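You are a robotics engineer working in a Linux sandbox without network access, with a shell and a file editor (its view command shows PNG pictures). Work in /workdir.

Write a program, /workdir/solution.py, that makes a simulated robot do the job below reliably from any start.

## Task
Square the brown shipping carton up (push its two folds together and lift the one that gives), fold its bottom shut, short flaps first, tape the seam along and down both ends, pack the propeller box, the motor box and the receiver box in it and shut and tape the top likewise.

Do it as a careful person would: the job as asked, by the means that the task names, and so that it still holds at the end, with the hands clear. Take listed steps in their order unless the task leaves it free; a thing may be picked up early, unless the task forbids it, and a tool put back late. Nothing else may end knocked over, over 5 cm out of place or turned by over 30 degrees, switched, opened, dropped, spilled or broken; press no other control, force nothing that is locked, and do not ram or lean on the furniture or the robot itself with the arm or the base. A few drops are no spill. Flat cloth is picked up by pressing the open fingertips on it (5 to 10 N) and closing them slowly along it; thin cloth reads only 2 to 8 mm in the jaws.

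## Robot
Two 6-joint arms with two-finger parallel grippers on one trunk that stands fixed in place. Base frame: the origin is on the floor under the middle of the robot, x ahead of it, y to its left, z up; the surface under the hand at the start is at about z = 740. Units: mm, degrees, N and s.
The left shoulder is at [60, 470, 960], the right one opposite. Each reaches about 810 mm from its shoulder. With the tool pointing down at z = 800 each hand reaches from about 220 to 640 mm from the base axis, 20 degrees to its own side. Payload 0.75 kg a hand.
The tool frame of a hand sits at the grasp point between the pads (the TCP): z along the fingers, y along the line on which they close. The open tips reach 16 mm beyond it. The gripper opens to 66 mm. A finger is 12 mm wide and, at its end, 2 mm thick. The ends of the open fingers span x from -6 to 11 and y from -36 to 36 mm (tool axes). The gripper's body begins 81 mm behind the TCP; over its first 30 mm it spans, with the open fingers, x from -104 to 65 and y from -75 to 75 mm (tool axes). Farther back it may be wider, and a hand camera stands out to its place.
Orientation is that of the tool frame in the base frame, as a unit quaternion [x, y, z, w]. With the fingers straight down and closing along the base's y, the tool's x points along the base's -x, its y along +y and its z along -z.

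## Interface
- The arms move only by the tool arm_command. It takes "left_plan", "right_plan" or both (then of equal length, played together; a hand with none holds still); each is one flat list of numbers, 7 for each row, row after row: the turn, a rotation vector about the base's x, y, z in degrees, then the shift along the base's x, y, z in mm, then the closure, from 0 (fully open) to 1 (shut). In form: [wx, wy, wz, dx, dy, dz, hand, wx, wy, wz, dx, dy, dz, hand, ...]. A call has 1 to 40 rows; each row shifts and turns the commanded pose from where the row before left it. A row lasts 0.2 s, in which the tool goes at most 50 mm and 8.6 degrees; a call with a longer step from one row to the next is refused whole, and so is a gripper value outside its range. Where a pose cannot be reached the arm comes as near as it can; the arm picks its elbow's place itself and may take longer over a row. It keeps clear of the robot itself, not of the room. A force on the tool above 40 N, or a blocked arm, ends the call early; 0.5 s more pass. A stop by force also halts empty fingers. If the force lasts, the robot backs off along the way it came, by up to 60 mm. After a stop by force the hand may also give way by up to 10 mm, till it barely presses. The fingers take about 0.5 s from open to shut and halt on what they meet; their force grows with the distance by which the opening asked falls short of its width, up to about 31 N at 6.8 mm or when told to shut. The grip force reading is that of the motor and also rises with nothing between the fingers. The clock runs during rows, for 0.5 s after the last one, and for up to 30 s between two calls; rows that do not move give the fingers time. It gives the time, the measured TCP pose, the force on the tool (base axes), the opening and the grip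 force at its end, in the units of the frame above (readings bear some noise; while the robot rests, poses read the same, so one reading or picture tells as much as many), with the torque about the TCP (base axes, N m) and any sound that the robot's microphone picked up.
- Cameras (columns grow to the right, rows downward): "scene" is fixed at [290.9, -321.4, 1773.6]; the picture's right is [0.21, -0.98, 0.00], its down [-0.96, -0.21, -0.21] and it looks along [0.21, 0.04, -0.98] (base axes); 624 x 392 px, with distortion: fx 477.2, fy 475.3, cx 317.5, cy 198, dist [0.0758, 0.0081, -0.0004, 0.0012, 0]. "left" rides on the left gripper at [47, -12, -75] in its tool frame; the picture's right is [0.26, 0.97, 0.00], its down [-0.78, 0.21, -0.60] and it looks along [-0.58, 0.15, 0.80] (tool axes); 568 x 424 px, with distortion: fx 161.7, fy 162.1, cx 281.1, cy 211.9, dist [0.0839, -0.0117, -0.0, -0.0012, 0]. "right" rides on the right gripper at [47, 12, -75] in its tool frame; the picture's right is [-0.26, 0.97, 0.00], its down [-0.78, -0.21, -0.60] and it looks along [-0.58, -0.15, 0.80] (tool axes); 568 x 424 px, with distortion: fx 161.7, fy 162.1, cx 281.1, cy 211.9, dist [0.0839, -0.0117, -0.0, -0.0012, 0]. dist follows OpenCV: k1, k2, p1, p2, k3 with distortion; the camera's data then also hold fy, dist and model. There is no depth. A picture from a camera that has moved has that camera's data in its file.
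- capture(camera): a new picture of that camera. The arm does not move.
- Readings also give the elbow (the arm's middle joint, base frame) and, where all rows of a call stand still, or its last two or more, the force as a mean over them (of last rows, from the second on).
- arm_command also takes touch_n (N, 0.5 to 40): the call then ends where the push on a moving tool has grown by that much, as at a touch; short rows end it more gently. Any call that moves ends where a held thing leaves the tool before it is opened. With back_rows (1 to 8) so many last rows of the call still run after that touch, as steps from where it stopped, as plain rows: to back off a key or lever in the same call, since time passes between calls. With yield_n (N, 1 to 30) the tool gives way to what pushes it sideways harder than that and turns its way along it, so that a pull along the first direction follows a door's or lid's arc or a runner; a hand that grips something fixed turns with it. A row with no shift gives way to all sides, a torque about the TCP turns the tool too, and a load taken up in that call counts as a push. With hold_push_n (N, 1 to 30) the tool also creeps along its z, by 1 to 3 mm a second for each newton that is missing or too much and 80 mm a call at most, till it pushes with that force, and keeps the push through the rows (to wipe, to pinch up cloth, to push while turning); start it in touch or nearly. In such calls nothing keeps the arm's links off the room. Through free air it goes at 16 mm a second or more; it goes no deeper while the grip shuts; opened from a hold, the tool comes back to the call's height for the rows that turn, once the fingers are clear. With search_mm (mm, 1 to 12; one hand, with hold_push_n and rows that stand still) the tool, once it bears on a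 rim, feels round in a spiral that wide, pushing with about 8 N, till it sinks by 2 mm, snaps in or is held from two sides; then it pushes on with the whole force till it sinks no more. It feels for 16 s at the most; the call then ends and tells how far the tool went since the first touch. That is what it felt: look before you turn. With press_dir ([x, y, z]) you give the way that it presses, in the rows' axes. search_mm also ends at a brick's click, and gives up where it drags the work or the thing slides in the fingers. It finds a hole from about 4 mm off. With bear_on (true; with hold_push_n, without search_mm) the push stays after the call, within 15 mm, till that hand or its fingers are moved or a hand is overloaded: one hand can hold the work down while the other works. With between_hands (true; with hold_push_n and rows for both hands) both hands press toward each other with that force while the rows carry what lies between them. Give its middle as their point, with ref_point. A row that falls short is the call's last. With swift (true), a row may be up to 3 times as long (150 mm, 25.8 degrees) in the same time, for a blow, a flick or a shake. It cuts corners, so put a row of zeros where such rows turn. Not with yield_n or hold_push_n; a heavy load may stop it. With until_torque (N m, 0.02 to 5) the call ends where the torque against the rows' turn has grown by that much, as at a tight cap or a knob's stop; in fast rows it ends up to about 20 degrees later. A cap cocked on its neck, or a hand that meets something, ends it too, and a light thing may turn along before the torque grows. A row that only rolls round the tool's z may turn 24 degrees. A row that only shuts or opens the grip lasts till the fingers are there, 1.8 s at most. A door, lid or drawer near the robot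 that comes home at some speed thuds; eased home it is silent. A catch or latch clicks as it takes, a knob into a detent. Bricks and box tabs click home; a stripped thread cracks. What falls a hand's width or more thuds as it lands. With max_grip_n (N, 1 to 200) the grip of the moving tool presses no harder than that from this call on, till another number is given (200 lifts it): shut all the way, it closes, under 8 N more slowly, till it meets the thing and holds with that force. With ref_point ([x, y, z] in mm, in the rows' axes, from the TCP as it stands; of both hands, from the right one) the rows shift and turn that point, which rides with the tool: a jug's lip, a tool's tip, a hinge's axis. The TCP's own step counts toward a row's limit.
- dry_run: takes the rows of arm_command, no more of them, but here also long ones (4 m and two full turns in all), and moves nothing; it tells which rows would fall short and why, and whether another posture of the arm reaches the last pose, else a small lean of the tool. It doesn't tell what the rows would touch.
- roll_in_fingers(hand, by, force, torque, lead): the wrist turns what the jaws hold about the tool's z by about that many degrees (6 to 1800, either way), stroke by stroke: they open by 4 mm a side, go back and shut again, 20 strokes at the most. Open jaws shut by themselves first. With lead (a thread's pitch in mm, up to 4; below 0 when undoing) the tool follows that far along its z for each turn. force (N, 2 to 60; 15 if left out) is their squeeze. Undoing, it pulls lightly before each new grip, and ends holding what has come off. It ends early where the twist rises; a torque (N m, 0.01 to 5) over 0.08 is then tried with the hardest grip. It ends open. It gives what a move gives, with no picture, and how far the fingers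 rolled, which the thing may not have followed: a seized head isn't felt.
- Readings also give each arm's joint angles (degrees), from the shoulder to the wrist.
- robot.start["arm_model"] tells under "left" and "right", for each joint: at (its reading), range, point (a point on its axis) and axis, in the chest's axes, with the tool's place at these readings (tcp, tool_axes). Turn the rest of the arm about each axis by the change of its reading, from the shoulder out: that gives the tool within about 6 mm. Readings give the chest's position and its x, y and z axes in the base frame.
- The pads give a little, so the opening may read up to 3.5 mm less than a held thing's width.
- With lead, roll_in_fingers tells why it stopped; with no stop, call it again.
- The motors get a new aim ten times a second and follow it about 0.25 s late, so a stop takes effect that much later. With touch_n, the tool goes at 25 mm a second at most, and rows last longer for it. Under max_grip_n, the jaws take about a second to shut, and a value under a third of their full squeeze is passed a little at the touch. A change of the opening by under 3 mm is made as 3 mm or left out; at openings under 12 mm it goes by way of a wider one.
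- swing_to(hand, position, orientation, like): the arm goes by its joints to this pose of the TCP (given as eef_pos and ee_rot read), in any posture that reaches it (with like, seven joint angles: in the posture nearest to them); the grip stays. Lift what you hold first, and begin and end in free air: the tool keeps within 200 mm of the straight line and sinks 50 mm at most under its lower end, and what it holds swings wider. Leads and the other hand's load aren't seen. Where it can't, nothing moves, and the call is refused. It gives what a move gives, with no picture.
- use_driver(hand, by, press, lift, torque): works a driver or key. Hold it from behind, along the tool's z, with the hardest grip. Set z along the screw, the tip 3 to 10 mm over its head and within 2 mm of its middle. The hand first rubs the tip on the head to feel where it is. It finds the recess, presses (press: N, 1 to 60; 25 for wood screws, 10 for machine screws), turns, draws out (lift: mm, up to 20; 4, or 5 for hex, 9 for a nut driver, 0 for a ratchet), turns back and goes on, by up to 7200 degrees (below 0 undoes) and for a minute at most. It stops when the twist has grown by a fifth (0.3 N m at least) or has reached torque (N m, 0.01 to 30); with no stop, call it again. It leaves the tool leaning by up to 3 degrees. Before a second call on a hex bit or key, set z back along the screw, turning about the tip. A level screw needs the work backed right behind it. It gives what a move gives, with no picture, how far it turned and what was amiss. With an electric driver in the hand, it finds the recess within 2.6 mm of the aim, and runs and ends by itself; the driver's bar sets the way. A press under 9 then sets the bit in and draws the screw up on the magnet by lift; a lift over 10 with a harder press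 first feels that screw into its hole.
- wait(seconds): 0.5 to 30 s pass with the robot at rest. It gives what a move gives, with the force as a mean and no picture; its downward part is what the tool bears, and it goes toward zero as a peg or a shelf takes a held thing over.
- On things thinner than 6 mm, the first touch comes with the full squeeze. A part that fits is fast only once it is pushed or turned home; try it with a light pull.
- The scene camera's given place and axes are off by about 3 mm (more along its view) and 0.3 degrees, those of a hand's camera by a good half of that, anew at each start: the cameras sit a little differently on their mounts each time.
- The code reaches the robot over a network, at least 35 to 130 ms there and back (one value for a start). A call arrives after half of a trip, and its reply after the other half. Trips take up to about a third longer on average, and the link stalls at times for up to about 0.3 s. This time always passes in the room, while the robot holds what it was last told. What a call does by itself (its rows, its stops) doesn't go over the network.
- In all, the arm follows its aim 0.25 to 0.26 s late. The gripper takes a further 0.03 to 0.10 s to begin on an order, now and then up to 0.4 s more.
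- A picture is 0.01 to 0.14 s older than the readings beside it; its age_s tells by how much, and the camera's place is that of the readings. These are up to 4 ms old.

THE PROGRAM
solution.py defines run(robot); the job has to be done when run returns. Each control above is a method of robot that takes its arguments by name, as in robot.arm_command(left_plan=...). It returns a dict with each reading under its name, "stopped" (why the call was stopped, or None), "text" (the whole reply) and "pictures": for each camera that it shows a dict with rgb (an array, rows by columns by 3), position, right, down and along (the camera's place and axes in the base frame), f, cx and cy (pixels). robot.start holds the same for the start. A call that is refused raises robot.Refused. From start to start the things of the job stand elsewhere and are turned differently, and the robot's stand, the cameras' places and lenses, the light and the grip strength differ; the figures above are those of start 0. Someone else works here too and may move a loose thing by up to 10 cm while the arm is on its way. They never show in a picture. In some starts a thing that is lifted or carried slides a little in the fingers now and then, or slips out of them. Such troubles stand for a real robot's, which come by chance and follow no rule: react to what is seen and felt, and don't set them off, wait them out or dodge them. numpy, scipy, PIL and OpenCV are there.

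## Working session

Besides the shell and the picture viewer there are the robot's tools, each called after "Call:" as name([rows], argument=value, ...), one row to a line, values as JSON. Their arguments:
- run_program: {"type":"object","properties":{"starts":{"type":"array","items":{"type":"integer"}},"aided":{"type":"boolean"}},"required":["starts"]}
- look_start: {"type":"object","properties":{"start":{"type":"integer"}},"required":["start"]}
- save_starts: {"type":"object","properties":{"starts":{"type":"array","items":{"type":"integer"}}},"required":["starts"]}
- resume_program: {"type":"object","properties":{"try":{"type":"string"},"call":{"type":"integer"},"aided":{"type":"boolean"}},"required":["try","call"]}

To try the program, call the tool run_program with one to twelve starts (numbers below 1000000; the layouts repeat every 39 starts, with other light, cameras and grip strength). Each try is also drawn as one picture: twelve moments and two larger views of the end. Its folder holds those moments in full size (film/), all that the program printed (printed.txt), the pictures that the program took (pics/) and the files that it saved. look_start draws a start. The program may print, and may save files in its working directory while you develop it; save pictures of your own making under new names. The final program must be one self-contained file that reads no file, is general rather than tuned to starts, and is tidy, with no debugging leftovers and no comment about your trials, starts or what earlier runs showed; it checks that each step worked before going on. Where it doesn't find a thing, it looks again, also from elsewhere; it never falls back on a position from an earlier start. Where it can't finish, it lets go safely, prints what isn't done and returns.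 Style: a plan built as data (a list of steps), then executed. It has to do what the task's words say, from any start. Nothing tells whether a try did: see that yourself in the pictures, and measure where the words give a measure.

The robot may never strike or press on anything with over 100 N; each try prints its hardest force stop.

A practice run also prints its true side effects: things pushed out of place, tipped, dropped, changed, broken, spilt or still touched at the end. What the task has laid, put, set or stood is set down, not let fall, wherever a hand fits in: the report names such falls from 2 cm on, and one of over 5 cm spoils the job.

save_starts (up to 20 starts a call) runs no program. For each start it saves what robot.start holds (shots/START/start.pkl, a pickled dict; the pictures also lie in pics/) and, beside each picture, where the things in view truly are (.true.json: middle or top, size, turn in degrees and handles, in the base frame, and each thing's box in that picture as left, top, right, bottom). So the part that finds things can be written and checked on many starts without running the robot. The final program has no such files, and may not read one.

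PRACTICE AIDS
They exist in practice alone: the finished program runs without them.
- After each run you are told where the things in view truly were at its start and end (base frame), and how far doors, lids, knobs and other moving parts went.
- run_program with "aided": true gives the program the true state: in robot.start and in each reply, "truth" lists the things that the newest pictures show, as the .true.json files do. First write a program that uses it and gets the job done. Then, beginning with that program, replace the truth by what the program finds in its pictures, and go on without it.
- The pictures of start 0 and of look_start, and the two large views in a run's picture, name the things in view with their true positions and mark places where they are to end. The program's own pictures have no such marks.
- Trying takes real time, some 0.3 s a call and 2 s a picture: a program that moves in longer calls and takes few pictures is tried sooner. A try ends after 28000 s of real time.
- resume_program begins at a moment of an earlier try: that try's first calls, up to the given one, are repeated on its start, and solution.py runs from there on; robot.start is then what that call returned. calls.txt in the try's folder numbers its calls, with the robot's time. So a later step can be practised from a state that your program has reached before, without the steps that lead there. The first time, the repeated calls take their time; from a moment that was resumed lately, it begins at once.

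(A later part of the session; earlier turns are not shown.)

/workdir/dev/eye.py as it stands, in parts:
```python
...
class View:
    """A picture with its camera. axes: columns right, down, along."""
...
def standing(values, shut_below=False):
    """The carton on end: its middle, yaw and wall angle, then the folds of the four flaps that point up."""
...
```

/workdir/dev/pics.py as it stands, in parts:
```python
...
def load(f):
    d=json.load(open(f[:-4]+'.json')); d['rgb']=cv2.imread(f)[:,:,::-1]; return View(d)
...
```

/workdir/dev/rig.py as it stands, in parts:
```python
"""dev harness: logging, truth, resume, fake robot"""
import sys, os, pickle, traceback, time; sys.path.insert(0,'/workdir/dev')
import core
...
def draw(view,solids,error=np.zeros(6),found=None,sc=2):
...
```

View /workdir/runs/090_start32/film.png

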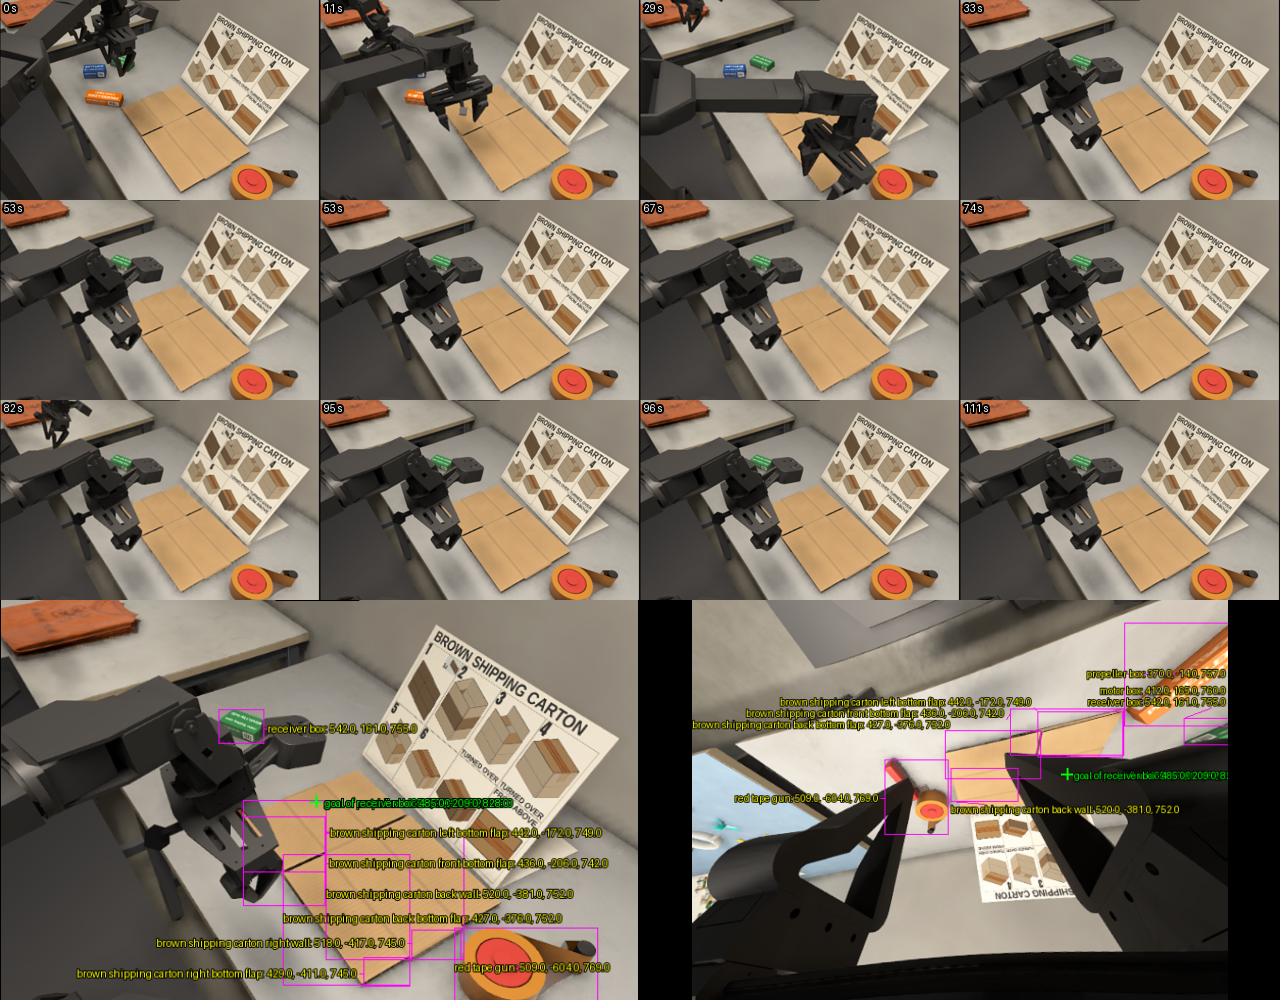

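```bash
cd /workdir && ls runs/090_start32/pics | head -30; python3 - <<'E'
import pickle,glob,os,numpy as np, json
np.set_printoptions(precision=2,suppress=True)
for d in sorted(glob.glob('shots/*'),key=lambda d:int(os.path.basename(d))):
    s=pickle.load(open(d+'/start.pkl','rb')); p=s['pictures']['scene']
    print(os.path.basename(d),np.round(p['position']),np.round(p['along'],2),round(p['f']),p['rgb'].shape)
E
```

```text
000_left.json
000_left.png
000_right.json
000_right.png
000_scene.json
000_scene.png
002_scene.json
002_scene.png
003_scene.json
003_scene.png
005_left.json
005_left.png
006_right.json
006_right.png
009_left.json
009_left.png
010_right.json
010_right.png
012_left.json
012_left.png
013_right.json
013_right.png
016_left.json
016_left.png
017_right.json
017_right.png
019_left.json
019_left.png
020_right.json
020_right.png
0 [ 291. -321. 1774.] [ 0.21  0.04 -0.98] 477 (392, 624, 3)
1 [ 239.  127. 1728.] [ 0.13 -0.27 -0.96] 375 (392, 624, 3)
2 [ 237.  132. 1737.] [ 0.04 -0.21 -0.98] 428 (392, 624, 3)
3 [  -8. -160. 2054.] [ 0.35  0.08 -0.93] 519 (392, 624, 3)
4 [ 230. -367. 1709.] [ 0.18  0.27 -0.95] 454 (392, 624, 3)
5 [  33. -217. 1728.] [ 0.31  0.04 -0.95] 519 (392, 624, 3)
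6 [  88.   10. 2101.] [ 0.32 -0.05 -0.95] 519 (392, 624, 3)
7 [ -35.  133. 2039.] [ 0.34 -0.16 -0.92] 519 (392, 624, 3)
8 [ 151. -194. 1763.] [ 0.29  0.09 -0.95] 416 (392, 624, 3)
9 [ 233.  -83. 1766.] [ 0.15  0.01 -0.99] 416 (392, 624, 3)
10 [  39.   14. 1711.] [ 0.41 -0.1  -0.91] 464 (392, 624, 3)
11 [ 225.   64. 1752.] [ 0.19 -0.26 -0.95] 420 (392, 624, 3)
12 [  68. -254. 1747.] [ 0.27  0.08 -0.96] 431 (392, 624, 3)
13 [  78.   56. 2060.] [ 0.33 -0.15 -0.93] 519 (392, 624, 3)
14 [ 164. -330. 1753.] [ 0.24  0.14 -0.96] 519 (392, 624, 3)
15 [ 134.  113. 2086.] [ 0.26 -0.21 -0.94] 519 (392, 624, 3)
16 [ 326.  -65. 1823.] [ 0.12 -0.02 -0.99] 395 (392, 624, 3)
17 [ 350.  105. 1752.] [ 0.1  -0.21 -0.97] 357 (392, 624, 3)
18 [  85.  -98. 1701.] [ 0.36 -0.02 -0.93] 485 (392, 624, 3)
19 [ -40.   54. 2064.] [ 0.36 -0.14 -0.92] 519 (392, 624, 3)
20 [ -18. -109. 2098.] [ 0.3   0.07 -0.95] 519 (392, 624, 3)
21 [ 292.   75. 1752.] [ 0.19 -0.24 -0.95] 515 (392, 624, 3)
22 [ -48. -348. 2055.] [ 0.32  0.2  -0.93] 519 (392, 624, 3)
23 [  79.   53. 2074.] [ 0.31 -0.15 -0.94] 519 (392, 624, 3)
24 [ -32.  -30. 2069.] [ 0.33 -0.06 -0.94] 519 (392, 624, 3)
25 [ 151.  166. 1705.] [ 0.36 -0.18 -0.92] 492 (392, 624, 3)
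26 [ 234.  -45. 1731.] [ 0.26 -0.05 -0.97] 443 (392, 624, 3)
27 [ 311. -380. 1721.] [ 0.18  0.27 -0.95] 519 (392, 624, 3)
28 [-150. -245. 2047.] [ 0.38  0.1  -0.92] 519 (392, 624, 3)
29 [ 212. -838. 1353.] [ 0.27  0.73 -0.63] 519 (392, 624, 3)
30 [ 271. -104. 1748.] [ 0.19 -0.08 -0.98] 451 (392, 624, 3)
31 [ 251. -224. 1772.] [ 0.22  0.15 -0.96] 519 (392, 624, 3)
32 [ 117. -765. 1458.] [ 0.42  0.6  -0.69] 519 (392, 624, 3)
33 [  88.   17. 2095.] [ 0.26 -0.06 -0.96] 519 (392, 624, 3)
34 [ -36. -710. 1867.] [ 0.38  0.44 -0.81] 519 (392, 624, 3)
35 [  18. -150. 1738.] [ 0.33  0.03 -0.94] 453 (392, 624, 3)
36 [  86. -848. 1913.] [ 0.32  0.49 -0.81] 519 (392, 624, 3)
37 [   0.  142. 2093.] [ 0.38 -0.16 -0.91] 519 (392, 624, 3)
38 [ 115.  105. 1955.] [ 0.33 -0.03 -0.94] 478 (392, 624, 3)
```

Call:
save_starts(starts=[68,71,73,75,107,110,112,114,100,101,102,103,104,105,106,108,109,111,113,115])

```text
shots/68: start.pkl, pics/000_scene.true.json, pics/000_right.true.json, pics/000_left.true.json
shots/71: start.pkl, pics/000_scene.true.json, pics/000_right.true.json, pics/000_left.true.json
shots/73: start.pkl, pics/000_scene.true.json, pics/000_right.true.json, pics/000_left.true.json
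shots/75: start.pkl, pics/000_scene.true.json, pics/000_right.true.json, pics/000_left.true.json
shots/107: start.pkl, pics/000_scene.true.json, pics/000_right.true.json, pics/000_left.true.json
shots/110: start.pkl, pics/000_scene.true.json, pics/000_right.true.json, pics/000_left.true.json
shots/112: start.pkl, pics/000_scene.true.json, pics/000_right.true.json, pics/000_left.true.json
shots/114: start.pkl, pics/000_scene.true.json, pics/000_right.true.json, pics/000_left.true.json
shots/100: start.pkl, pics/000_scene.true.json, pics/000_right.true.json, pics/000_left.true.json
shots/101: start.pkl, pics/000_scene.true.json, pics/000_right.true.json, pics/000_left.true.json
shots/102: start.pkl, pics/000_scene.true.json, pics/000_right.true.json, pics/000_left.true.json
shots/103: start.pkl, pics/000_scene.true.json, pics/000_right.true.json, pics/000_left.true.json
shots/104: start.pkl, pics/000_scene.true.json, pics/000_right.true.json, pics/000_left.true.json
shots/105: start.pkl, pics/000_scene.true.json, pics/000_right.true.json, pics/000_left.true.json
shots/106: start.pkl, pics/000_scene.true.json, pics/000_right.true.json, pics/000_left.true.json
shots/108: start.pkl, pics/000_scene.true.json, pics/000_right.true.json, pics/000_left.true.json
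shots/109: start.pkl, pics/000_scene.true.json, pics/000_right.true.json, pics/000_left.true.json
shots/111: start.pkl, pics/000_scene.true.json, pics/000_right.true.json, pics/000_left.true.json
shots/113: start.pkl, pics/000_scene.true.json, pics/000_right.true.json, pics/000_left.true.json
shots/115: start.pkl, pics/000_scene.true.json, pics/000_right.true.json, pics/000_left.true.json
```

```bash
cd /workdir && python3 - <<'E'
import pickle,glob,os,numpy as np, json
np.set_printoptions(precision=2,suppress=True)
for d in sorted(glob.glob('shots/*'),key=lambda d:(int(os.path.basename(d))%39,int(os.path.basename(d)))):
    n=int(os.path.basename(d))
    if n%39 not in {k%39 for k in (68, 71, 73, 75, 107, 110, 112, 114, 100, 101, 102, 103, 104, 105, 106, 108, 109, 111, 113, 115)}: continue
    s=pickle.load(open(d+'/start.pkl','rb')); p=s['pictures']['scene']
    print(n%39,n,np.round(p['position']),np.round(p['along'],2),round(p['f']),p['rgb'].shape)
for d in sorted(glob.glob('runs/090*')):
    j=json.load(open(d+'/pics/000_scene.json')); print(d,j.get('position'))
E
cat dev/eye.py | sed -n 1,330p
```

```text
22 22 [ -48. -348. 2055.] [ 0.32  0.2  -0.93] 519 (392, 624, 3)
22 100 [  -66. -1110.  1501.] [ 0.3   0.79 -0.53] 519 (392, 624, 3)
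23 23 [  79.   53. 2074.] [ 0.31 -0.15 -0.94] 519 (392, 624, 3)
23 101 [  85.  -84. 1716.] [ 0.39 -0.03 -0.92] 469 (392, 624, 3)
24 24 [ -32.  -30. 2069.] [ 0.33 -0.06 -0.94] 519 (392, 624, 3)
24 102 [ 171.  -53. 1764.] [ 0.2  -0.06 -0.98] 519 (392, 624, 3)
25 25 [ 151.  166. 1705.] [ 0.36 -0.18 -0.92] 492 (392, 624, 3)
25 103 [ 208.  106. 1734.] [ 0.29 -0.14 -0.95] 495 (392, 624, 3)
26 26 [ 234.  -45. 1731.] [ 0.26 -0.05 -0.97] 443 (392, 624, 3)
26 104 [ 242.  -22. 1732.] [ 0.26 -0.07 -0.96] 440 (392, 624, 3)
27 27 [ 311. -380. 1721.] [ 0.18  0.27 -0.95] 519 (392, 624, 3)
27 105 [  11.  197. 2039.] [ 0.36 -0.21 -0.91] 519 (392, 624, 3)
28 28 [-150. -245. 2047.] [ 0.38  0.1  -0.92] 519 (392, 624, 3)
28 106 [-105.   -6. 2070.] [ 0.35 -0.07 -0.93] 519 (392, 624, 3)
29 29 [ 212. -838. 1353.] [ 0.27  0.73 -0.63] 519 (392, 624, 3)
29 68 [ 262.  170. 1721.] [ 0.16 -0.35 -0.92] 412 (392, 624, 3)
29 107 [ 292.   73. 1755.] [ 0.15 -0.28 -0.95] 448 (392, 624, 3)
30 30 [ 271. -104. 1748.] [ 0.19 -0.08 -0.98] 451 (392, 624, 3)
30 108 [ 254. -130. 1748.] [ 0.18 -0.03 -0.98] 454 (392, 624, 3)
31 31 [ 251. -224. 1772.] [ 0.22  0.15 -0.96] 519 (392, 624, 3)
31 109 [ 246.  194. 1770.] [ 0.18 -0.26 -0.95] 372 (392, 624, 3)
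32 32 [ 117. -765. 1458.] [ 0.42  0.6  -0.69] 519 (392, 624, 3)
32 71 [ 285.   38. 1776.] [ 0.24 -0.2  -0.95] 472 (392, 624, 3)
32 110 [ 305.  554. 1454.] [ 0.15 -0.71 -0.69] 436 (392, 624, 3)
33 33 [  88.   17. 2095.] [ 0.26 -0.06 -0.96] 519 (392, 624, 3)
33 111 [ 193.  207. 1716.] [ 0.19 -0.34 -0.92] 402 (392, 624, 3)
34 34 [ -36. -710. 1867.] [ 0.38  0.44 -0.81] 519 (392, 624, 3)
34 73 [ 222. -100. 1760.] [ 0.21  0.   -0.98] 484 (392, 624, 3)
34 112 [ 259.  121. 1737.] [ 0.2  -0.28 -0.94] 484 (392, 624, 3)
35 35 [  18. -150. 1738.] [ 0.33  0.03 -0.94] 453 (392, 624, 3)
35 113 [ -12.  220. 2050.] [ 0.29 -0.29 -0.91] 519 (392, 624, 3)
36 36 [  86. -848. 1913.] [ 0.32  0.49 -0.81] 519 (392, 624, 3)
36 75 [ -24.  726. 1656.] [ 0.43 -0.51 -0.74] 405 (392, 624, 3)
36 114 [ 214. -656. 1566.] [ 0.29  0.5  -0.81] 519 (392, 624, 3)
37 37 [   0.  142. 2093.] [ 0.38 -0.16 -0.91] 519 (392, 624, 3)
37 115 [-157.  473. 1388.] [ 0.6  -0.58 -0.55] 519 (392, 624, 3)
runs/090_start29 [211.6, -838.3, 1352.6]
runs/090_start30 [271.4, -104.1, 1748.2]
runs/090_start32 [117.0, -765.3, 1457.6]
runs/090_start33 [87.9, 17.4, 2095.4]
runs/090_start35 [17.8, -149.5, 1738.2]
runs/090_start37 [0.5, 141.6, 2093.1]
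runs/090_start42 [311.6, -57.2, 1780.6]
runs/090_start48 [99.8, 118.0, 2078.6]
runs/090_start51 [100.1, -198.2, 1762.1]
runs/090_start53 [57.1, 50.8, 2078.6]
runs/090_start55 [234.8, 5.1, 1803.0]
runs/090_start61 [96.8, -263.1, 1743.6]
from core import *  #D

LONG, SHORT, FLAP, BOARD = 240.0, 170.0, 86.5, 3.5
HINGE_LONG, HINGE_SHORT, TAPE = 50.5, 47.0, 48

# ---------------------------------------------------------------- pictures


class View:
    """A picture with its camera. axes: columns right, down, along."""

    def __init__(self, picture):
        self.rgb = A(picture["rgb"], np.float32)
        self.place = A(picture["position"], float)
        self.axes = Rotation.from_matrix(np.column_stack([picture[k] for k in ("right", "down", "along")])).as_matrix()
        self.lens = A([[picture["f"], 0, picture["cx"]], [0, picture["fy"], picture["cy"]], [0, 0, 1]])
        self.dist = A(picture["dist"], float)
        cast = np.log(cv2.blur(self.rgb, (3, 3)) + 8)
        cast -= cast.mean(2, keepdims=True)
        plain = cast[(self.rgb.min(2) > 70) & (self.rgb.max(2) < 245) & (np.ptp(cast, axis=2) < 0.3)]
        if len(plain) > 500:
            self.rgb /= np.exp(np.median(plain, 0))

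    def pixels(self, points, error=np.zeros(6)):
        """Where points show, the camera being off by error (shift, then turn)."""
        local = (points - self.place - error[:3]) @ turn(error[3:]) @ self.axes
        x, y = local[:, :2].T / np.maximum(local[:, 2], 1e-3)
        k1, k2, p1, p2, _ = self.dist
        r2 = np.minimum(x * x + y * y, 5.0)
        k = 1 + k1 * r2 + k2 * r2 * r2
        bent = np.column_stack([x * k + 2 * p1 * x * y + p2 * (r2 + 2 * x * x), y * k + p1 * (r2 + 2 * y * y) + 2 * p2 * x * y])
        return bent * self.lens[[0, 1], [0, 1]] + self.lens[:2, 2]

    def within(self, pixels, margin=0):
        return ((pixels >= margin) & (pixels <= A(self.rgb.shape[1::-1]) - 1 - margin)).all(-1)

    def sample(self, pixels, image=None):
        flat = pixels.reshape(len(pixels), -1, 2).astype(np.float32)
        values = cv2.remap(self.rgb if image is None else image, flat, None, cv2.INTER_LINEAR, borderMode=cv2.BORDER_REPLICATE)
        return values.reshape(*pixels.shape[:-1], -1)

    def shift(self, error):
        self.place, self.axes = self.place + error[:3], turn(error[3:]) @ self.axes

    def colours(self, grid):
        """What the picture shows at a grid of points; black where they lie outside it."""
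        pixels = self.pixels(grid.reshape(-1, 3)).reshape(*grid.shape[:2], 2)
        return self.sample(pixels) * self.within(pixels)[..., None]

    def plan(self, z, hiding=None):
        """The picture as a map of the plane at this height, on the points of MAP; black where solids hide it."""
        grid = np.dstack([MAP, np.full(MAP.shape[:2], z)])
        plan = self.colours(grid)
        if hiding is not None:
            plan[entry(hiding, self.place, grid.reshape(-1, 3) - self.place).reshape(MAP.shape[:2]) < 1] = 0
        return plan


CELL = 4
MAP = np.dstack(np.meshgrid(np.arange(80, 840, CELL), np.arange(-860, 560, CELL), indexing="ij")).astype(float)


def rectangle(place, length, width):
    """The cells of the map that lie within a rectangle."""
    return (abs((MAP - place[:2]) @ turn(Z * place[2])[:2, :2]) < [length / 2, width / 2]).all(2)


def best_rectangle(score, length, width, yaws):
    """Middle, yaw and worth of the rectangle that holds the most of a map's score and has the least round it."""
    reach = int(math.hypot(length, width) / 2 / CELL) + 4
    grid = CELL * np.dstack(np.mgrid[-reach:reach + 1, -reach:reach + 1])
    best = None, None, -1
    for yaw in yaws:
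        beyond = (abs(grid @ turn(Z * yaw)[:2, :2]) - [length / 2, width / 2]).max(2)
        inside, border = beyond < 0, (beyond > 2) & (beyond < 14)
        worth = cv2.filter2D(score.astype(np.float32), -1, inside / inside.sum() - 0.5 * border / border.sum(),
                             borderType=cv2.BORDER_CONSTANT)
        if worth.max() > best[2]:
            best = MAP.reshape(-1, 2)[worth.argmax()], yaw, worth.max()
    return best


def warmth(rgb):
    return (rgb[..., 0] - rgb[..., 2]) / (rgb[..., 0] + rgb[..., 2] + 40)


def brown(rgb):
    """1 for card, 0 for what is grey."""
    return np.clip(warmth(rgb) / 0.2, 0, 1.2)


def dark(rgb):
    return np.clip((120 - rgb.mean(-1)) / 60, 0, 1)


# A solid is an array of four rows: a corner and the three edges that leave it.

def entry(solids, origin, rays):
    """How far along each ray the first solid is met, in ray lengths."""
    inverses = np.linalg.inv(solids[:, 1:])
    start = np.einsum("si,sij->sj", origin - solids[:, 0], inverses)
    with np.errstate(divide="ignore", invalid="ignore"):
        pace = 1 / np.einsum("ri,sij->rsj", rays, inverses)
        low, high = -start * pace, (1 - start) * pace
    near, far = np.minimum(low, high).max(2), np.maximum(low, high).min(2)
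    return np.where((near < far) & (far > 0), near, np.inf).min(1)


def rim(solids, spacing):
    """Samples along the long edges of solids: which solid, the weights of its rows, and the edge's row."""
    samples = []
    for s, solid in enumerate(solids):
        for row in (1, 2, 3):
            count = round(norm(solid[row]) / spacing)
            for corner in ((0, 0), (0, 1), (1, 0), (1, 1)):
                samples += [(s, row, 1, *np.insert(A(corner, float), row - 1, (i + 0.5) / count)) for i in range(count)]
    samples = A(samples)
    return samples[:, 0].astype(int), samples[:, 2:], samples[:, 1].astype(int)


def block(*spans):
    """The solid between the given ends on x, y and z."""
    low, high = A(spans, float).T
    return np.vstack([low, np.diag(high - low)])


FURNITURE = A([block((-500, 172), (-900, 900), (0, 835)), block((-500, 1500), (-1500, 1500), (0, TABLE))])


def placed(solids, p, R):
    return solids @ R.T + p * A([[1], [0], [0], [0]])


def skin(solids, spacing=16):
    index, weights, _ = rim(solids, spacing)
    return np.einsum("ni,nij->nj", weights, solids[index])


def distance(points, solids):
    lengths = norm(solids[:, 1:], axis=2)
    local = np.einsum("psj,sij->psi", points[:, None] - solids[:, 0], solids[:, 1:] / lengths[..., None])
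    return norm(np.maximum(np.maximum(-local, local - lengths), 0), axis=2).min()


def seek(view, error, points, along, outward, colour, window, darkest=0.3):
    """Look across an edge, at each of its points, for where the colour ends: which were found, their pixels and normals."""
    pixels = view.pixels(points, error)
    tangent = view.pixels(points + along, error) - pixels
    tangent /= norm(tangent, axis=1, keepdims=True)
    normal = tangent[:, ::-1] * [1, -1]
    normal *= np.sign(((view.pixels(points + outward, error) - pixels) * normal).sum(1, keepdims=True))
    offsets = np.arange(-window - 3, window + 3.5, 0.5)
    across = pixels[:, None] + offsets[:, None] * normal[:, None]
    rgb = view.sample(across[:, :, None] + A([-3, -1, 1, 3])[:, None] * tangent[:, None, None]).mean(2)
    fit = colour(rgb)
    drop = (fit[:, 1:-11] + fit[:, 3:-9] - fit[:, 9:-3] - fit[:, 11:-1]) / 2
    best = (drop * (1 - 0.4 * (offsets[6:-6] / window) ** 2)).argmax(1)
    n = np.arange(len(points))
    near = rgb[n[:, None], best[:, None] + np.arange(13)]
    inner, outer = near[:, 1], near[:, 11]
    step = inner - outer
    share = ((near[:, 2:11] - outer[:, None]) * step[:, None]).sum(2) / ((step ** 2).sum(1)[:, None] + 1)
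    offset = offsets[best + 6] + (np.clip(share, 0, 1).sum(1) - 4.5) / 2
    good = (drop[n, best] > 0.4) & (outer.mean(1) >= darkest * inner.mean(1))
    return good, (pixels + offset[:, None] * normal)[good], normal[good]


def outline(view, error, solids, samples, colour, window, hiding=None):
    """Find the solids' outline in a picture: the samples found, their pixels and normals, and how many were sought."""
    index, weights, row = samples
    points = np.einsum("ni,nij->nj", weights, solids[index])
    along = solids[index, row] / norm(solids[index, row], axis=1, keepdims=True)
    origin = view.place + error[:3]
    rays = points - origin
    side = np.cross(rays, along)
    side *= 0.6 / np.maximum(norm(side, axis=1, keepdims=True), 1e-6)
    plus, minus = (np.isfinite(entry(solids, origin, rays + sign * side)) for sign in (1, -1))
    side[plus] *= -1
    pixels = view.pixels(points, error)
    ahead = rays @ view.axes[:, 2] > 0.4 * norm(rays, axis=1)
    keep = (plus != minus) & ahead & view.within(pixels, 4)
    keep &= ~np.isfinite(entry(solids, origin, rays + side * norm(rays, axis=1, keepdims=True) * 5 / view.lens[0, 0]))
    if hiding is not None:
        keep &= entry(hiding, origin, rays) > 1
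    keep = np.flatnonzero(keep)
    if not len(keep):
        return keep, np.zeros((0, 2)), np.zeros((0, 2)), 0
    good, seen, normal = seek(view, error, points[keep], along[keep], side[keep], colour, window)
    return keep[good], seen, normal, len(keep)


Fit = namedtuple("Fit", "values share errors edges")


def match(shape, guess, spread, views, colour=brown, windows=(14, 10, 6, 4, 3, 2), spacing=9, hiding=None):
    """Fit shape(values) to its outline in views, each given as (view, how far its camera may be off in mm and degrees).

    Returns the values, the cameras' errors and the share of the outline that fits."""
    count = len(guess)
    prior = np.r_[guess, np.zeros(6 * len(views))]
    sigma = np.r_[spread, np.repeat([doubt for _, *doubt in views], 3)] + 1e-6
    state, samples = prior.copy(), rim(shape(prior[:count]), spacing)
    for window in windows:
        errors, solids = state[count:].reshape(-1, 6), shape(state[:count])
        found = [outline(view, error, solids, samples, colour, window, hiding) for (view, *_), error in zip(views, errors)]

        def misses(x):
            solids = shape(x[:count])
            return np.concatenate([
                ((view.pixels(np.einsum("ni,nij->nj", samples[1][k], solids[samples[0][k]]), error) - seen) * normal).sum(1)
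                for (view, *_), error, (k, seen, normal, _) in zip(views, x[count:].reshape(-1, 6), found)])

        miss = misses(state)
        loose = np.flatnonzero(sigma > 1e-3)
        slopes = np.column_stack([(misses(state + 0.05 * np.eye(len(state))[i]) - miss) / 0.05 for i in loose])
        step = np.zeros(len(loose))
        for scale in np.geomspace(window, max(window / 6, 0.6), 6):
            weight = 1 / (1 + ((miss + slopes @ step) / scale) ** 2) ** 2 / (2 * max(scale, 1)) ** 2
            normal_matrix = (slopes.T * weight) @ slopes + np.diag(sigma[loose] ** -2)
            step = -np.linalg.solve(normal_matrix, slopes.T @ (weight * miss) + ((state - prior) / sigma ** 2)[loose])
        state[loose] += step
    miss = miss + slopes @ step
    edges = [(np.einsum("ni,nij->nj", samples[1][k], solids[samples[0][k]]), seen, normal) for k, seen, normal, _ in found]
    return Fit(state[:count], (abs(miss) < 0.6 * window).sum() / max(40, sum(f[3] for f in found)), state[count:].reshape(-1, 6), edges)


# ---------------------------------------------------------------- the carton

def carton_axes(yaw, rise=0):
    """Columns: along the front wall, bottom to top, front to back. rise lifts the bottom end."""
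    u = heading(yaw)
    return turn(-rise * u) @ np.column_stack([u, np.cross(Z, u), Z])


def carton(origin, axes, angle, bottom=(0, 0, 0, 0), top=(0, 0, 0, 0)):
    """The twelve boards. origin is the middle of the front wall's outer face; flaps: front, right, back, left, folded inward."""
    k, s = cs(angle)
    corners = A([[-120, 0, 0], [120, 0, 0], [120 + SHORT * k, 0, SHORT * s], [-120 + SHORT * k, 0, SHORT * s]]) + BOARD * Z
    boards = []
    for i, (start, end) in enumerate(zip(corners, np.roll(corners, -1, 0))):
        along, half = unit(end - start), (HINGE_LONG, HINGE_SHORT)[i % 2]
        inward = np.cross(along, Y)
        boards.append([start - half * Y, end - start, 2 * half * Y, -BOARD * inward])
        for sign, fold in ((-1, bottom[i]), (1, top[i])):
            k, s = cs(fold)
            boards.append([start + 3 * along + sign * half * Y, end - start - 6 * along,
                           FLAP * (sign * k * Y + s * inward), BOARD * (sign * s * Y - k * inward)])
    boards = A(boards) @ axes.T
    boards[:, 0] += origin
    return boards


def blank(values):
    x, y, yaw = values
    return carton(A([x, y, TABLE]), carton_axes(yaw), 2)


def standing(values, shut_below=False):
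    """The carton on end: its middle, yaw and wall angle, then the folds of the four flaps that point up."""
    x, y, yaw, angle, *flaps = values
    axes = carton_axes(yaw, 90)
    k, s = cs(angle)
    middle = A([x, y, TABLE + HINGE_LONG + (0 if shut_below else FLAP)])
    origin = middle - axes @ [SHORT / 2 * k, 0, SHORT / 2 * s + BOARD / 2]
    return carton(origin, axes, angle, flaps, [90 * shut_below] * 4)


def silhouette(view, solids):
    corners = solids[:, None, 0] + A(list(product((0, 1), repeat=3))) @ solids[:, 1:]
    mask = np.zeros(view.rgb.shape[:2], np.uint8)
    for points in view.pixels(corners.reshape(-1, 3)).reshape(-1, 8, 2).clip(-2000, 2000):
        cv2.fillConvexPoly(mask, cv2.convexHull(points.round().astype(np.int32)), 1)
    return mask > 0


def find_carton(view, guess, spread, shut_below):
    """Fit the standing carton to a picture; if it is not where it was guessed, breed better guesses by its silhouette."""
    def shape(values):
        return standing(values, shut_below)

    def fit(start):
        return match(shape, start, spread, [(view, 0, 0)], windows=(20, 14, 10, 6, 4, 3, 2))

    first = fit(guess)
    if first.share > 0.62:
        return first
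    tone, rng, brood = warmth(view.rgb), np.random.default_rng(0), guess[None]
    card = np.where((tone > 0.1) & (tone < 0.55), 1.0, -1.0 * (view.rgb.mean(2) > 60))
    for scale in np.geomspace(1, 0.06, 18):
        steps = scale * rng.normal(size=(100, 8)) * [60, 60, 25, 0 if shut_below else 20, 35, 35, 35, 35]
        brood = np.vstack([brood, brood[rng.integers(len(brood), size=100)] + steps * (rng.random((100, 8)) < 0.6)])
        brood[:, 3:] = brood[:, 3:].clip([25, -45, -10, -45, -10], [120, 90, 95, 90, 95])
        brood = A(sorted(brood, key=lambda v: abs(v - guess)[2:].sum() - card[silhouette(view, shape(v))].sum())[:8])
    return max(first, fit(brood[0]), key=lambda result: result.share)


def taped(view, start, along, across, length):
    """The share of a line on the carton that has the two edges of a tape on either side of it."""
    s, t = np.mgrid[0:length:2, -46:47][..., None]
    rgb = np.log(cv2.blur(view.colours(start + s * along + t * across), (3, 3)) + 10)
    step = rgb[:, 9:] - rgb[:, :-9]
    return ((step[:, :-TAPE] * step[:, TAPE:]).sum(2) < -0.005).mean(0).max()


# ---------------------------------------------------------------- the cameras

# Edges of the open fingers as the right hand's camera sees them (tool axes): from, to, outward.
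FINGER_EDGES = A([
    [[9.1, -36.8, 12.7], [13.8, -47.2, -10.7], X], [[-2.8, -33.4, 8.8], [-7.8, -33.3, -14.8], -X],
    [[9.9, 37.1, 9.9], [14.0, 46.8, -11.4], X], [[-2.0, 32.5, 5.2], [-4.6, 32.5, -23.1], -X],
    [[5.1, -33.2, 15.7], [2.2, -33.2, 15.7], Z], [[6.4, 32.5, 15.7], [2.8, 32.5, 15.7], Z]])


def gaps(view, error, points, seen, normal):
    return ((view.pixels(points, error) - seen) * normal).sum(1)


def mount_error(hand, shots):
    """How far a hand's camera sits from its given place (tool axes), by where the fingers show."""
    start, end, outward = np.tile(FINGER_EDGES * [1, -1 if hand == "left" else 1, 1], (7, 1, 1)).swapaxes(0, 1)
    points = start + np.repeat(np.linspace(0, 1, 7), len(FINGER_EDGES))[:, None] * (end - start)
    shift = np.zeros(3)
    for window in (10, 5, 3):
        found = []
        for view, q in shots:
            p, R = forward(hand, q)
            good, *edge = seek(view, np.r_[R @ shift, 0, 0, 0], p + points @ R.T, (end - start) @ R.T / 20, outward @ R.T, dark, window)
            found.append((view, R, p + points[good] @ R.T, *edge))
        shift = least_squares(
            lambda x: np.concatenate([gaps(view, np.r_[R @ x, 0, 0, 0], *edge) for view, R, *edge in found] + [x / 2]),
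```

```bash
cd /workdir && sed -n 330,582p dev/eye.py
```

```text
            lambda x: np.concatenate([gaps(view, np.r_[R @ x, 0, 0, 0], *edge) for view, R, *edge in found] + [x / 2]),
            shift, loss="soft_l1", f_scale=0.5).x
    return shift


def joint_errors(scene, shots, flat):
    """The errors of both arms' joint readings and of the scene camera that make all views of the flat carton agree."""
    middle = A([*flat[:2], TABLE])
    found = [(None, scene, None, match(blank, flat, [0, 0, 0], [(scene, 1, 0.1)], windows=(3, 2)).edges[0])]
    for hand in HANDS:
        for view, q in shots[hand]:
            fit = match(blank, flat, [0, 0, 0], [(view, 15, 4)], windows=(30, 22, 14, 8, 5, 3, 2))
            if fit.share > 0.4:
                found.append((hand, view, q, fit.edges[0]))
    if min(sum(entry[0] == hand for entry in found) for hand in HANDS) < 3:
        raise Trouble("the hands' cameras do not make out the flat carton")
    spread = A([1.2, 0.6, 0.6, 2.5, 2.5, 2.5] * 2 + [3, 3, 4, 0.3, 0.3, 0.3] + [20, 20, 2])

    def misses(x):
        parts = [x / spread]
        for hand, view, q, (points, *edge) in found:
            error = x[12:18]
            if hand:
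                (p0, R0), (p, R) = forward(hand, q), forward(hand, q + x[6 * HANDS.index(hand):][:6])
                error = np.r_[p + R @ R0.T @ (view.place - p0) - view.place, rotvec(R @ R0.T)]
            moved = middle + (points - middle) @ turn(Z * x[20]).T + [x[18], x[19], 0]
            miss = gaps(view, error, moved, *edge)
            parts.append(np.arcsinh(2 * miss) / (8 if hand else 4))
        return np.concatenate(parts)

    result = least_squares(misses, np.zeros(len(spread)), max_nfev=40)
    print('   bundle', result.x, np.median(abs(np.sinh(result.fun[21:] * 8) / 2)), len(found))  #D
    return {"left": result.x[:6], "right": result.x[6:12], "scene": result.x[12:18]}


class Eyes:
    def __init__(self, robot, body):
        self.robot, self.body, self.scene_error, self.mounts = robot, body, np.zeros(6), {}
        for hand in HANDS:
            view, arm = View(robot.start["pictures"][hand]), body[hand]
            self.mounts[hand] = arm.R.T @ (view.place - arm.p), arm.R.T @ view.axes

    def look(self, camera="scene"):
        view = View(self.robot.capture(camera=camera)["pictures"][camera])
        if camera == "scene":
            view.shift(self.scene_error)
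        else:
            arm, (place, axes) = self.body[camera], self.mounts[camera]
            view.place, view.axes = arm.p + arm.R @ place, arm.R @ axes
        return view

    def calibrate(self, scene, shots, flat):
        for hand in HANDS:
            shift = mount_error(hand, shots[hand])
            self.mounts[hand] = self.mounts[hand][0] + shift, self.mounts[hand][1]
            for view, q in shots[hand]:
                view.place = view.place + forward(hand, q)[1] @ shift
        errors = joint_errors(scene, shots, flat)
        self.scene_error = self.scene_error + errors["scene"]
        for hand in HANDS:
            self.body[hand].correct(errors[hand])


def table_grey(plan, middle, radius):
    """How bright the bare table is round a place on a map."""
    cells = plan[(norm(MAP - middle, axis=2) < radius) & (np.ptp(plan, axis=2) < 20) & (plan.min(2) > 60)]
    return np.percentile(cells, 60) if len(cells) else 255


def find_blank(view):
    """x, y and yaw of the flat carton's front wall, or None."""
    plan = view.plan(TABLE + 10)
    tone, hidden = warmth(plan), plan.mean(2) < 0.7 * table_grey(plan, (450, 0), 300)
    card = (tone > 0.1) & (tone < 0.42)
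    middle, yaw, worth = best_rectangle(np.maximum(card, 0.4 * hidden), LONG + SHORT, 274, range(-138, -41, 3))
    fit = match(blank, [*(middle - SHORT / 2 * heading(yaw)[:2]), yaw], [15, 15, 4], [(view, 0, 0)], windows=(10, 6, 4, 3, 2),
                hiding=FURNITURE[:1])
    return fit.values if worth > 0.5 and fit.share > 0.35 else None


def table_edges(view):
    """The x of the table's near edge and the y of its left one, as far as a picture shows them."""
    light = view.plan(TABLE).mean(2)
    light = np.ma.masked_array(np.log(light + 10), light == 0)
    xs, ys = MAP[:, 0, 0], MAP[0, :, 1]

    def steps(rises):
        return (np.ma.median(rises, 1).filled(0) > 0.07) & (rises.count(1) > 35)

    near = steps((light[2:] - light[:-2])[:, (ys > -600) & (ys < 300)])
    left = steps((light[:, :-2] - light[:, 2:])[(xs > 300) & (xs < 740)].T)
    return xs[1:-1][near & (xs[1:-1] < 340)].max(initial=190), ys[1:-1][left & (ys[1:-1] > 270)].min(initial=400)


def find_leaflet(view):
    """The middle and the yaw of the leaflet's foot, or None."""
    plan = view.plan(TABLE)
    neutral, light = np.ptp(plan, axis=2) < 0.17 * plan.mean(2), plan[..., 0]
    ahead = np.max([np.roll(light, cells, 0) for cells in (2, 3, 4)], 0)
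    step = neutral & np.roll(neutral, 3, 0) & (light > 1.07 * ahead) & (ahead > 0.7 * table_grey(plan, (450, 0), 300))
    middle, yaw, worth = best_rectangle(step & (MAP[..., 0] > 450), 420, 9, range(-115, -64, 2))
    return A([middle[0] - 2.5 * CELL, middle[1], yaw]) if worth > 0.12 else None


def leaflet(foot):
    return placed(A([[[-215, 0, 0], [430, 0, 0], [0, 193, 265], [0, 53, -38.6]]]), at(foot, TABLE), turn(Z * foot[2]))


# ---------------------------------------------------------------- the boxes

Kind = namedtuple("Kind", "size hue faintest")
BOXES = {"propeller box": Kind((140, 45, 35), (10, -1, -9), 0.34), "motor box": Kind((90, 48, 40), (-3, -1, 4), 0.08),
         "receiver box": Kind((100, 55, 30), (-4, 5, -1), 0.08)}


def tint(rgb, hue):
    """How strongly colours show a hue."""
    grey, hue = rgb.mean(-1, keepdims=True), unit(hue)
    chroma = (rgb - grey) / (grey + 25)
    return chroma @ hue - norm(np.cross(chroma, hue), axis=-1)


def parcel(size):
    """A box in its own axes, from the middle of its underside."""
    return A([block(*((-0.5, 0.5), (-0.5, 0.5), (0, 1)) * A(size)[:, None])])


def lying(size, place):
    return placed(parcel(size), at(place, TABLE), turn(Z * place[2]))


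def paint(kind, grey):
    """What counts as a box's surface: its hue, or print and glare that are brighter than the table's grey."""
    return lambda rgb: np.clip(np.maximum(tint(rgb, kind.hue) / 0.2, (rgb.min(-1) / grey - 1.12) / 0.2), 0, 1)


def find_box(kind, view, last, hiding):
    """x, y and yaw of a box, or None. It is sought round where it was last, then all over the table."""
    length, width, height = kind.size
    plan = view.plan(TABLE + height, hiding)
    colour = paint(kind, table_grey(plan, (450, 100) if last is None else last[:2], 220))
    strong = np.clip((tint(plan, kind.hue) - kind.faintest) / 0.1, 0, 1).astype(np.float32)
    score = (cv2.morphologyEx(strong, cv2.MORPH_CLOSE, np.ones((5, 5))) + colour(plan)) / 2 + 0.2 * (plan.max(2) == 0)
    regions = [MAP[..., 1] > -350] if last is None else [norm(MAP - last[:2], axis=2) < length / 2 + 130, MAP[..., 1] > -350]

    def fitted(guess):
        scale = view.lens[0, 0] / norm(view.place - at(guess, TABLE + height))
        fit = match(lambda place: lying(kind.size, place), guess, [15, 15, 10], [(view, 0, 0)],
                    paint(kind, table_grey(plan, guess[:2], 130)), [max(2, round(scale * mm)) for mm in (24, 18, 12, 8, 5, 4)], spacing=5)
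        top = rectangle(fit.values, length - 6, width - 6) & (plan.max(2) > 0)
        if top.sum() * CELL ** 2 < 0.35 * length * width or strong[top].mean() < 0.06:
            return 0, guess
        print('      cand', fit.values, round(fit.share, 2), strong[top].mean().round(2), score[top].mean().round(2))  #D
        return fit.share * min(1, score[top].mean() / 0.5), fit.values

    found = [(0, None)] if last is None else [fitted(last)]
    for region in regions:
        for _ in range(2):
            middle, yaw, worth = best_rectangle(score * region, length, width, range(0, 180, 8))
            if worth > 0.2:
                found.append(fitted(A([*middle, yaw])))
            share, place = max(found, key=lambda result: result[0])
            if share > 0.8:
                return place
            region = region & ~rectangle([*middle, yaw], length + 40, width + 40)
    return place if share > 0.5 else None


def inside_shares(view, kind, place, spot):
    """How much of a box's top shows in the carton by its colour, and how much of the spot meant for it is not bare card."""
    length, width, height = kind.size
    plan, inside = view.plan(TABLE + spot[2] + height), rectangle(place, LONG, SHORT)
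    under = rectangle(A([*(at(place, 0) + turn(Z * place[2]) @ spot)[:2], place[2]]), width - 12, length - 12)
    light = np.log(plan + 8) - np.median(np.log(plan + 8)[inside], 0)
    unlike = (plan.max(2) > 70) & ((np.ptp(light, axis=2) > 0.15) | (light.mean(2) > 0.35))
    coloured = unlike & (tint(plan, kind.hue) > kind.faintest + 0.08)
    print('    inside', round((coloured & inside).sum() * CELL ** 2 / (length * width), 2), round(unlike[under].mean(), 2))  #D
    return (coloured & inside).sum() * CELL ** 2 / (length * width), unlike[under].mean()


# ---------------------------------------------------------------- the tape gun

ROLL, ROLLER = A([37.5, 7.5, 0]), A([141.5, -50.5, 0])
RIM, HUB, FACE, GUN_HEIGHT = 55.0, 37.0, 24.0, TABLE + 29


def orange(rgb):
    r, g, b = np.moveaxis(rgb, -1, 0)
    return np.clip(np.minimum(g - b, 1.5 * (r - g)) / (r + 20) / 0.22, 0, 1)


def red(rgb):
    r, g, b = np.moveaxis(rgb, -1, 0)
    return np.clip((r - g - abs(g - b)) / (r + 20) / 0.35, 0, 1)


def gun_edges(eye):
    """Edges of the tape gun seen from a place, in its own axes: (points, along, outward, colour) for each kind."""
    radial = A([heading(a) for a in range(0, 360, 6)])
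    round_, toward = np.cross(Z, radial), (eye - ROLL) * [1, 1, 0]
    far = radial @ toward < RIM
    edges = [(ROLL + FACE * Z + HUB * radial, round_, -radial, orange),
             ((ROLL + FACE * Z + RIM * radial)[far], round_[far], radial[far], orange)]
    for side in (1, -1):
        if norm(toward) > RIM + 10:
            out = heading(bearing(toward) + side * math.degrees(math.acos(RIM / norm(toward))))
            edges.append((ROLL + RIM * out + np.outer(np.arange(-18, 20, 4), Z), Z, out, orange))
        corner = A([0, -17.3 + side * 10, 15.5]) if side * (eye[1] + 17) < 12 else A([0, -17 + side * 11.5, -14])
        edges.append((corner + np.outer(np.r_[-48:-28:3, -145:-50:12], X), X, side * Y, red))
    edges.append((A([-25.5, -17, 16]) + np.outer([-6, -3, 0, 3, 6], Y), Y, X, red))
    return edges


def match_gun(view, pose, values, spread, windows):
    """Fit pose(values), the gun's place and axes, to a picture. Returns the values and how well its edges fit."""
    for window in windows:
        p, R = pose(values)
        found = []
        for points, along, outward, colour in gun_edges(R.T @ (view.place - p)):
            world = p + points @ R.T
            keep = view.within(view.pixels(world), 3) & ((world - view.place) @ view.axes[:, 2] > 20)
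            along, outward = (np.broadcast_to(v, points.shape)[keep] @ R.T / 2 for v in (along, outward))
            good, *edge = seek(view, np.zeros(6), world[keep], along, outward, colour, window, 0) if keep.any() else (keep[:0], *np.zeros((2, 0, 2)))
            found.append((points[keep][good], *edge))
        points, seen, normal = map(np.concatenate, zip(*found))

        def misses(x):
            p, R = pose(x)
            return gaps(view, np.zeros(6), p + points @ R.T, seen, normal)

        scale = max(window / 4, 0.7)
        values = least_squares(lambda x: np.r_[np.arcsinh(misses(x) / scale), x / spread], values, max_nfev=12).x
    return values, (abs(misses(values)) < 2.5).sum() / 140


def find_gun(view):
    """x, y and yaw of the tape gun as it lies on the table, and how well it fits."""
    plan = view.plan(GUN_HEIGHT + FACE)
    hub, _, worth = best_rectangle(cv2.erode(red(plan), np.ones((3, 3))), 50, 50, [0])
    handle = red(view.plan(GUN_HEIGHT + 10)).astype(np.float32)

    def cover(yaw):
        points = hub + ((np.outer(np.arange(-145, -30, 8), X) - 17 * Y - ROLL) @ turn(Z * yaw).T)[:, :2]
        return view.sample((points - MAP[0, 0])[:, ::-1] / CELL, handle).mean()

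    yaws = np.arange(-90, 91, 2)
    covers = A([cover(yaw) for yaw in yaws])
    yaw = np.median(yaws[covers >= 0.9 * covers.max()])
    guess = A([*(hub - (turn(Z * yaw) @ ROLL)[:2]), yaw])
    if worth < 0.3 or covers.max() < 0.3:
        return guess, 0
    change, share = match_gun(view, lambda x: (at(guess + x, GUN_HEIGHT), turn(Z * (guess + x)[2])), np.zeros(3), A([10, 10, 6]), (10, 6, 3, 2))
    return guess + change, share
```

```bash
cd /workdir && cat > /tmp/ob.py <<'E'
import sys; sys.path.insert(0,'/workdir/dev')
from rig import *; from job import *
ims=[]
for n in (29,32,34,36,100,110,75,114,115):
    s=pickle.load(open(f'/workdir/shots/{n}/start.pkl','rb')); V=View(s['pictures']['scene'])
    S=np.concatenate([standing([352,30,-131,90,0,0,0,0]),standing([370,-100,160,90,90,90,90,90])])
    im=draw(V,S,sc=1); cv2.putText(im,str(n),(5,20),0,.7,(0,0,255),2); ims.append(im)
cv2.imwrite('/workdir/v/ob.png',np.vstack([np.hstack(ims[i:i+3]) for i in (0,3,6)]))
E
python3 /tmp/ob.py
```

```text
(no output)
```

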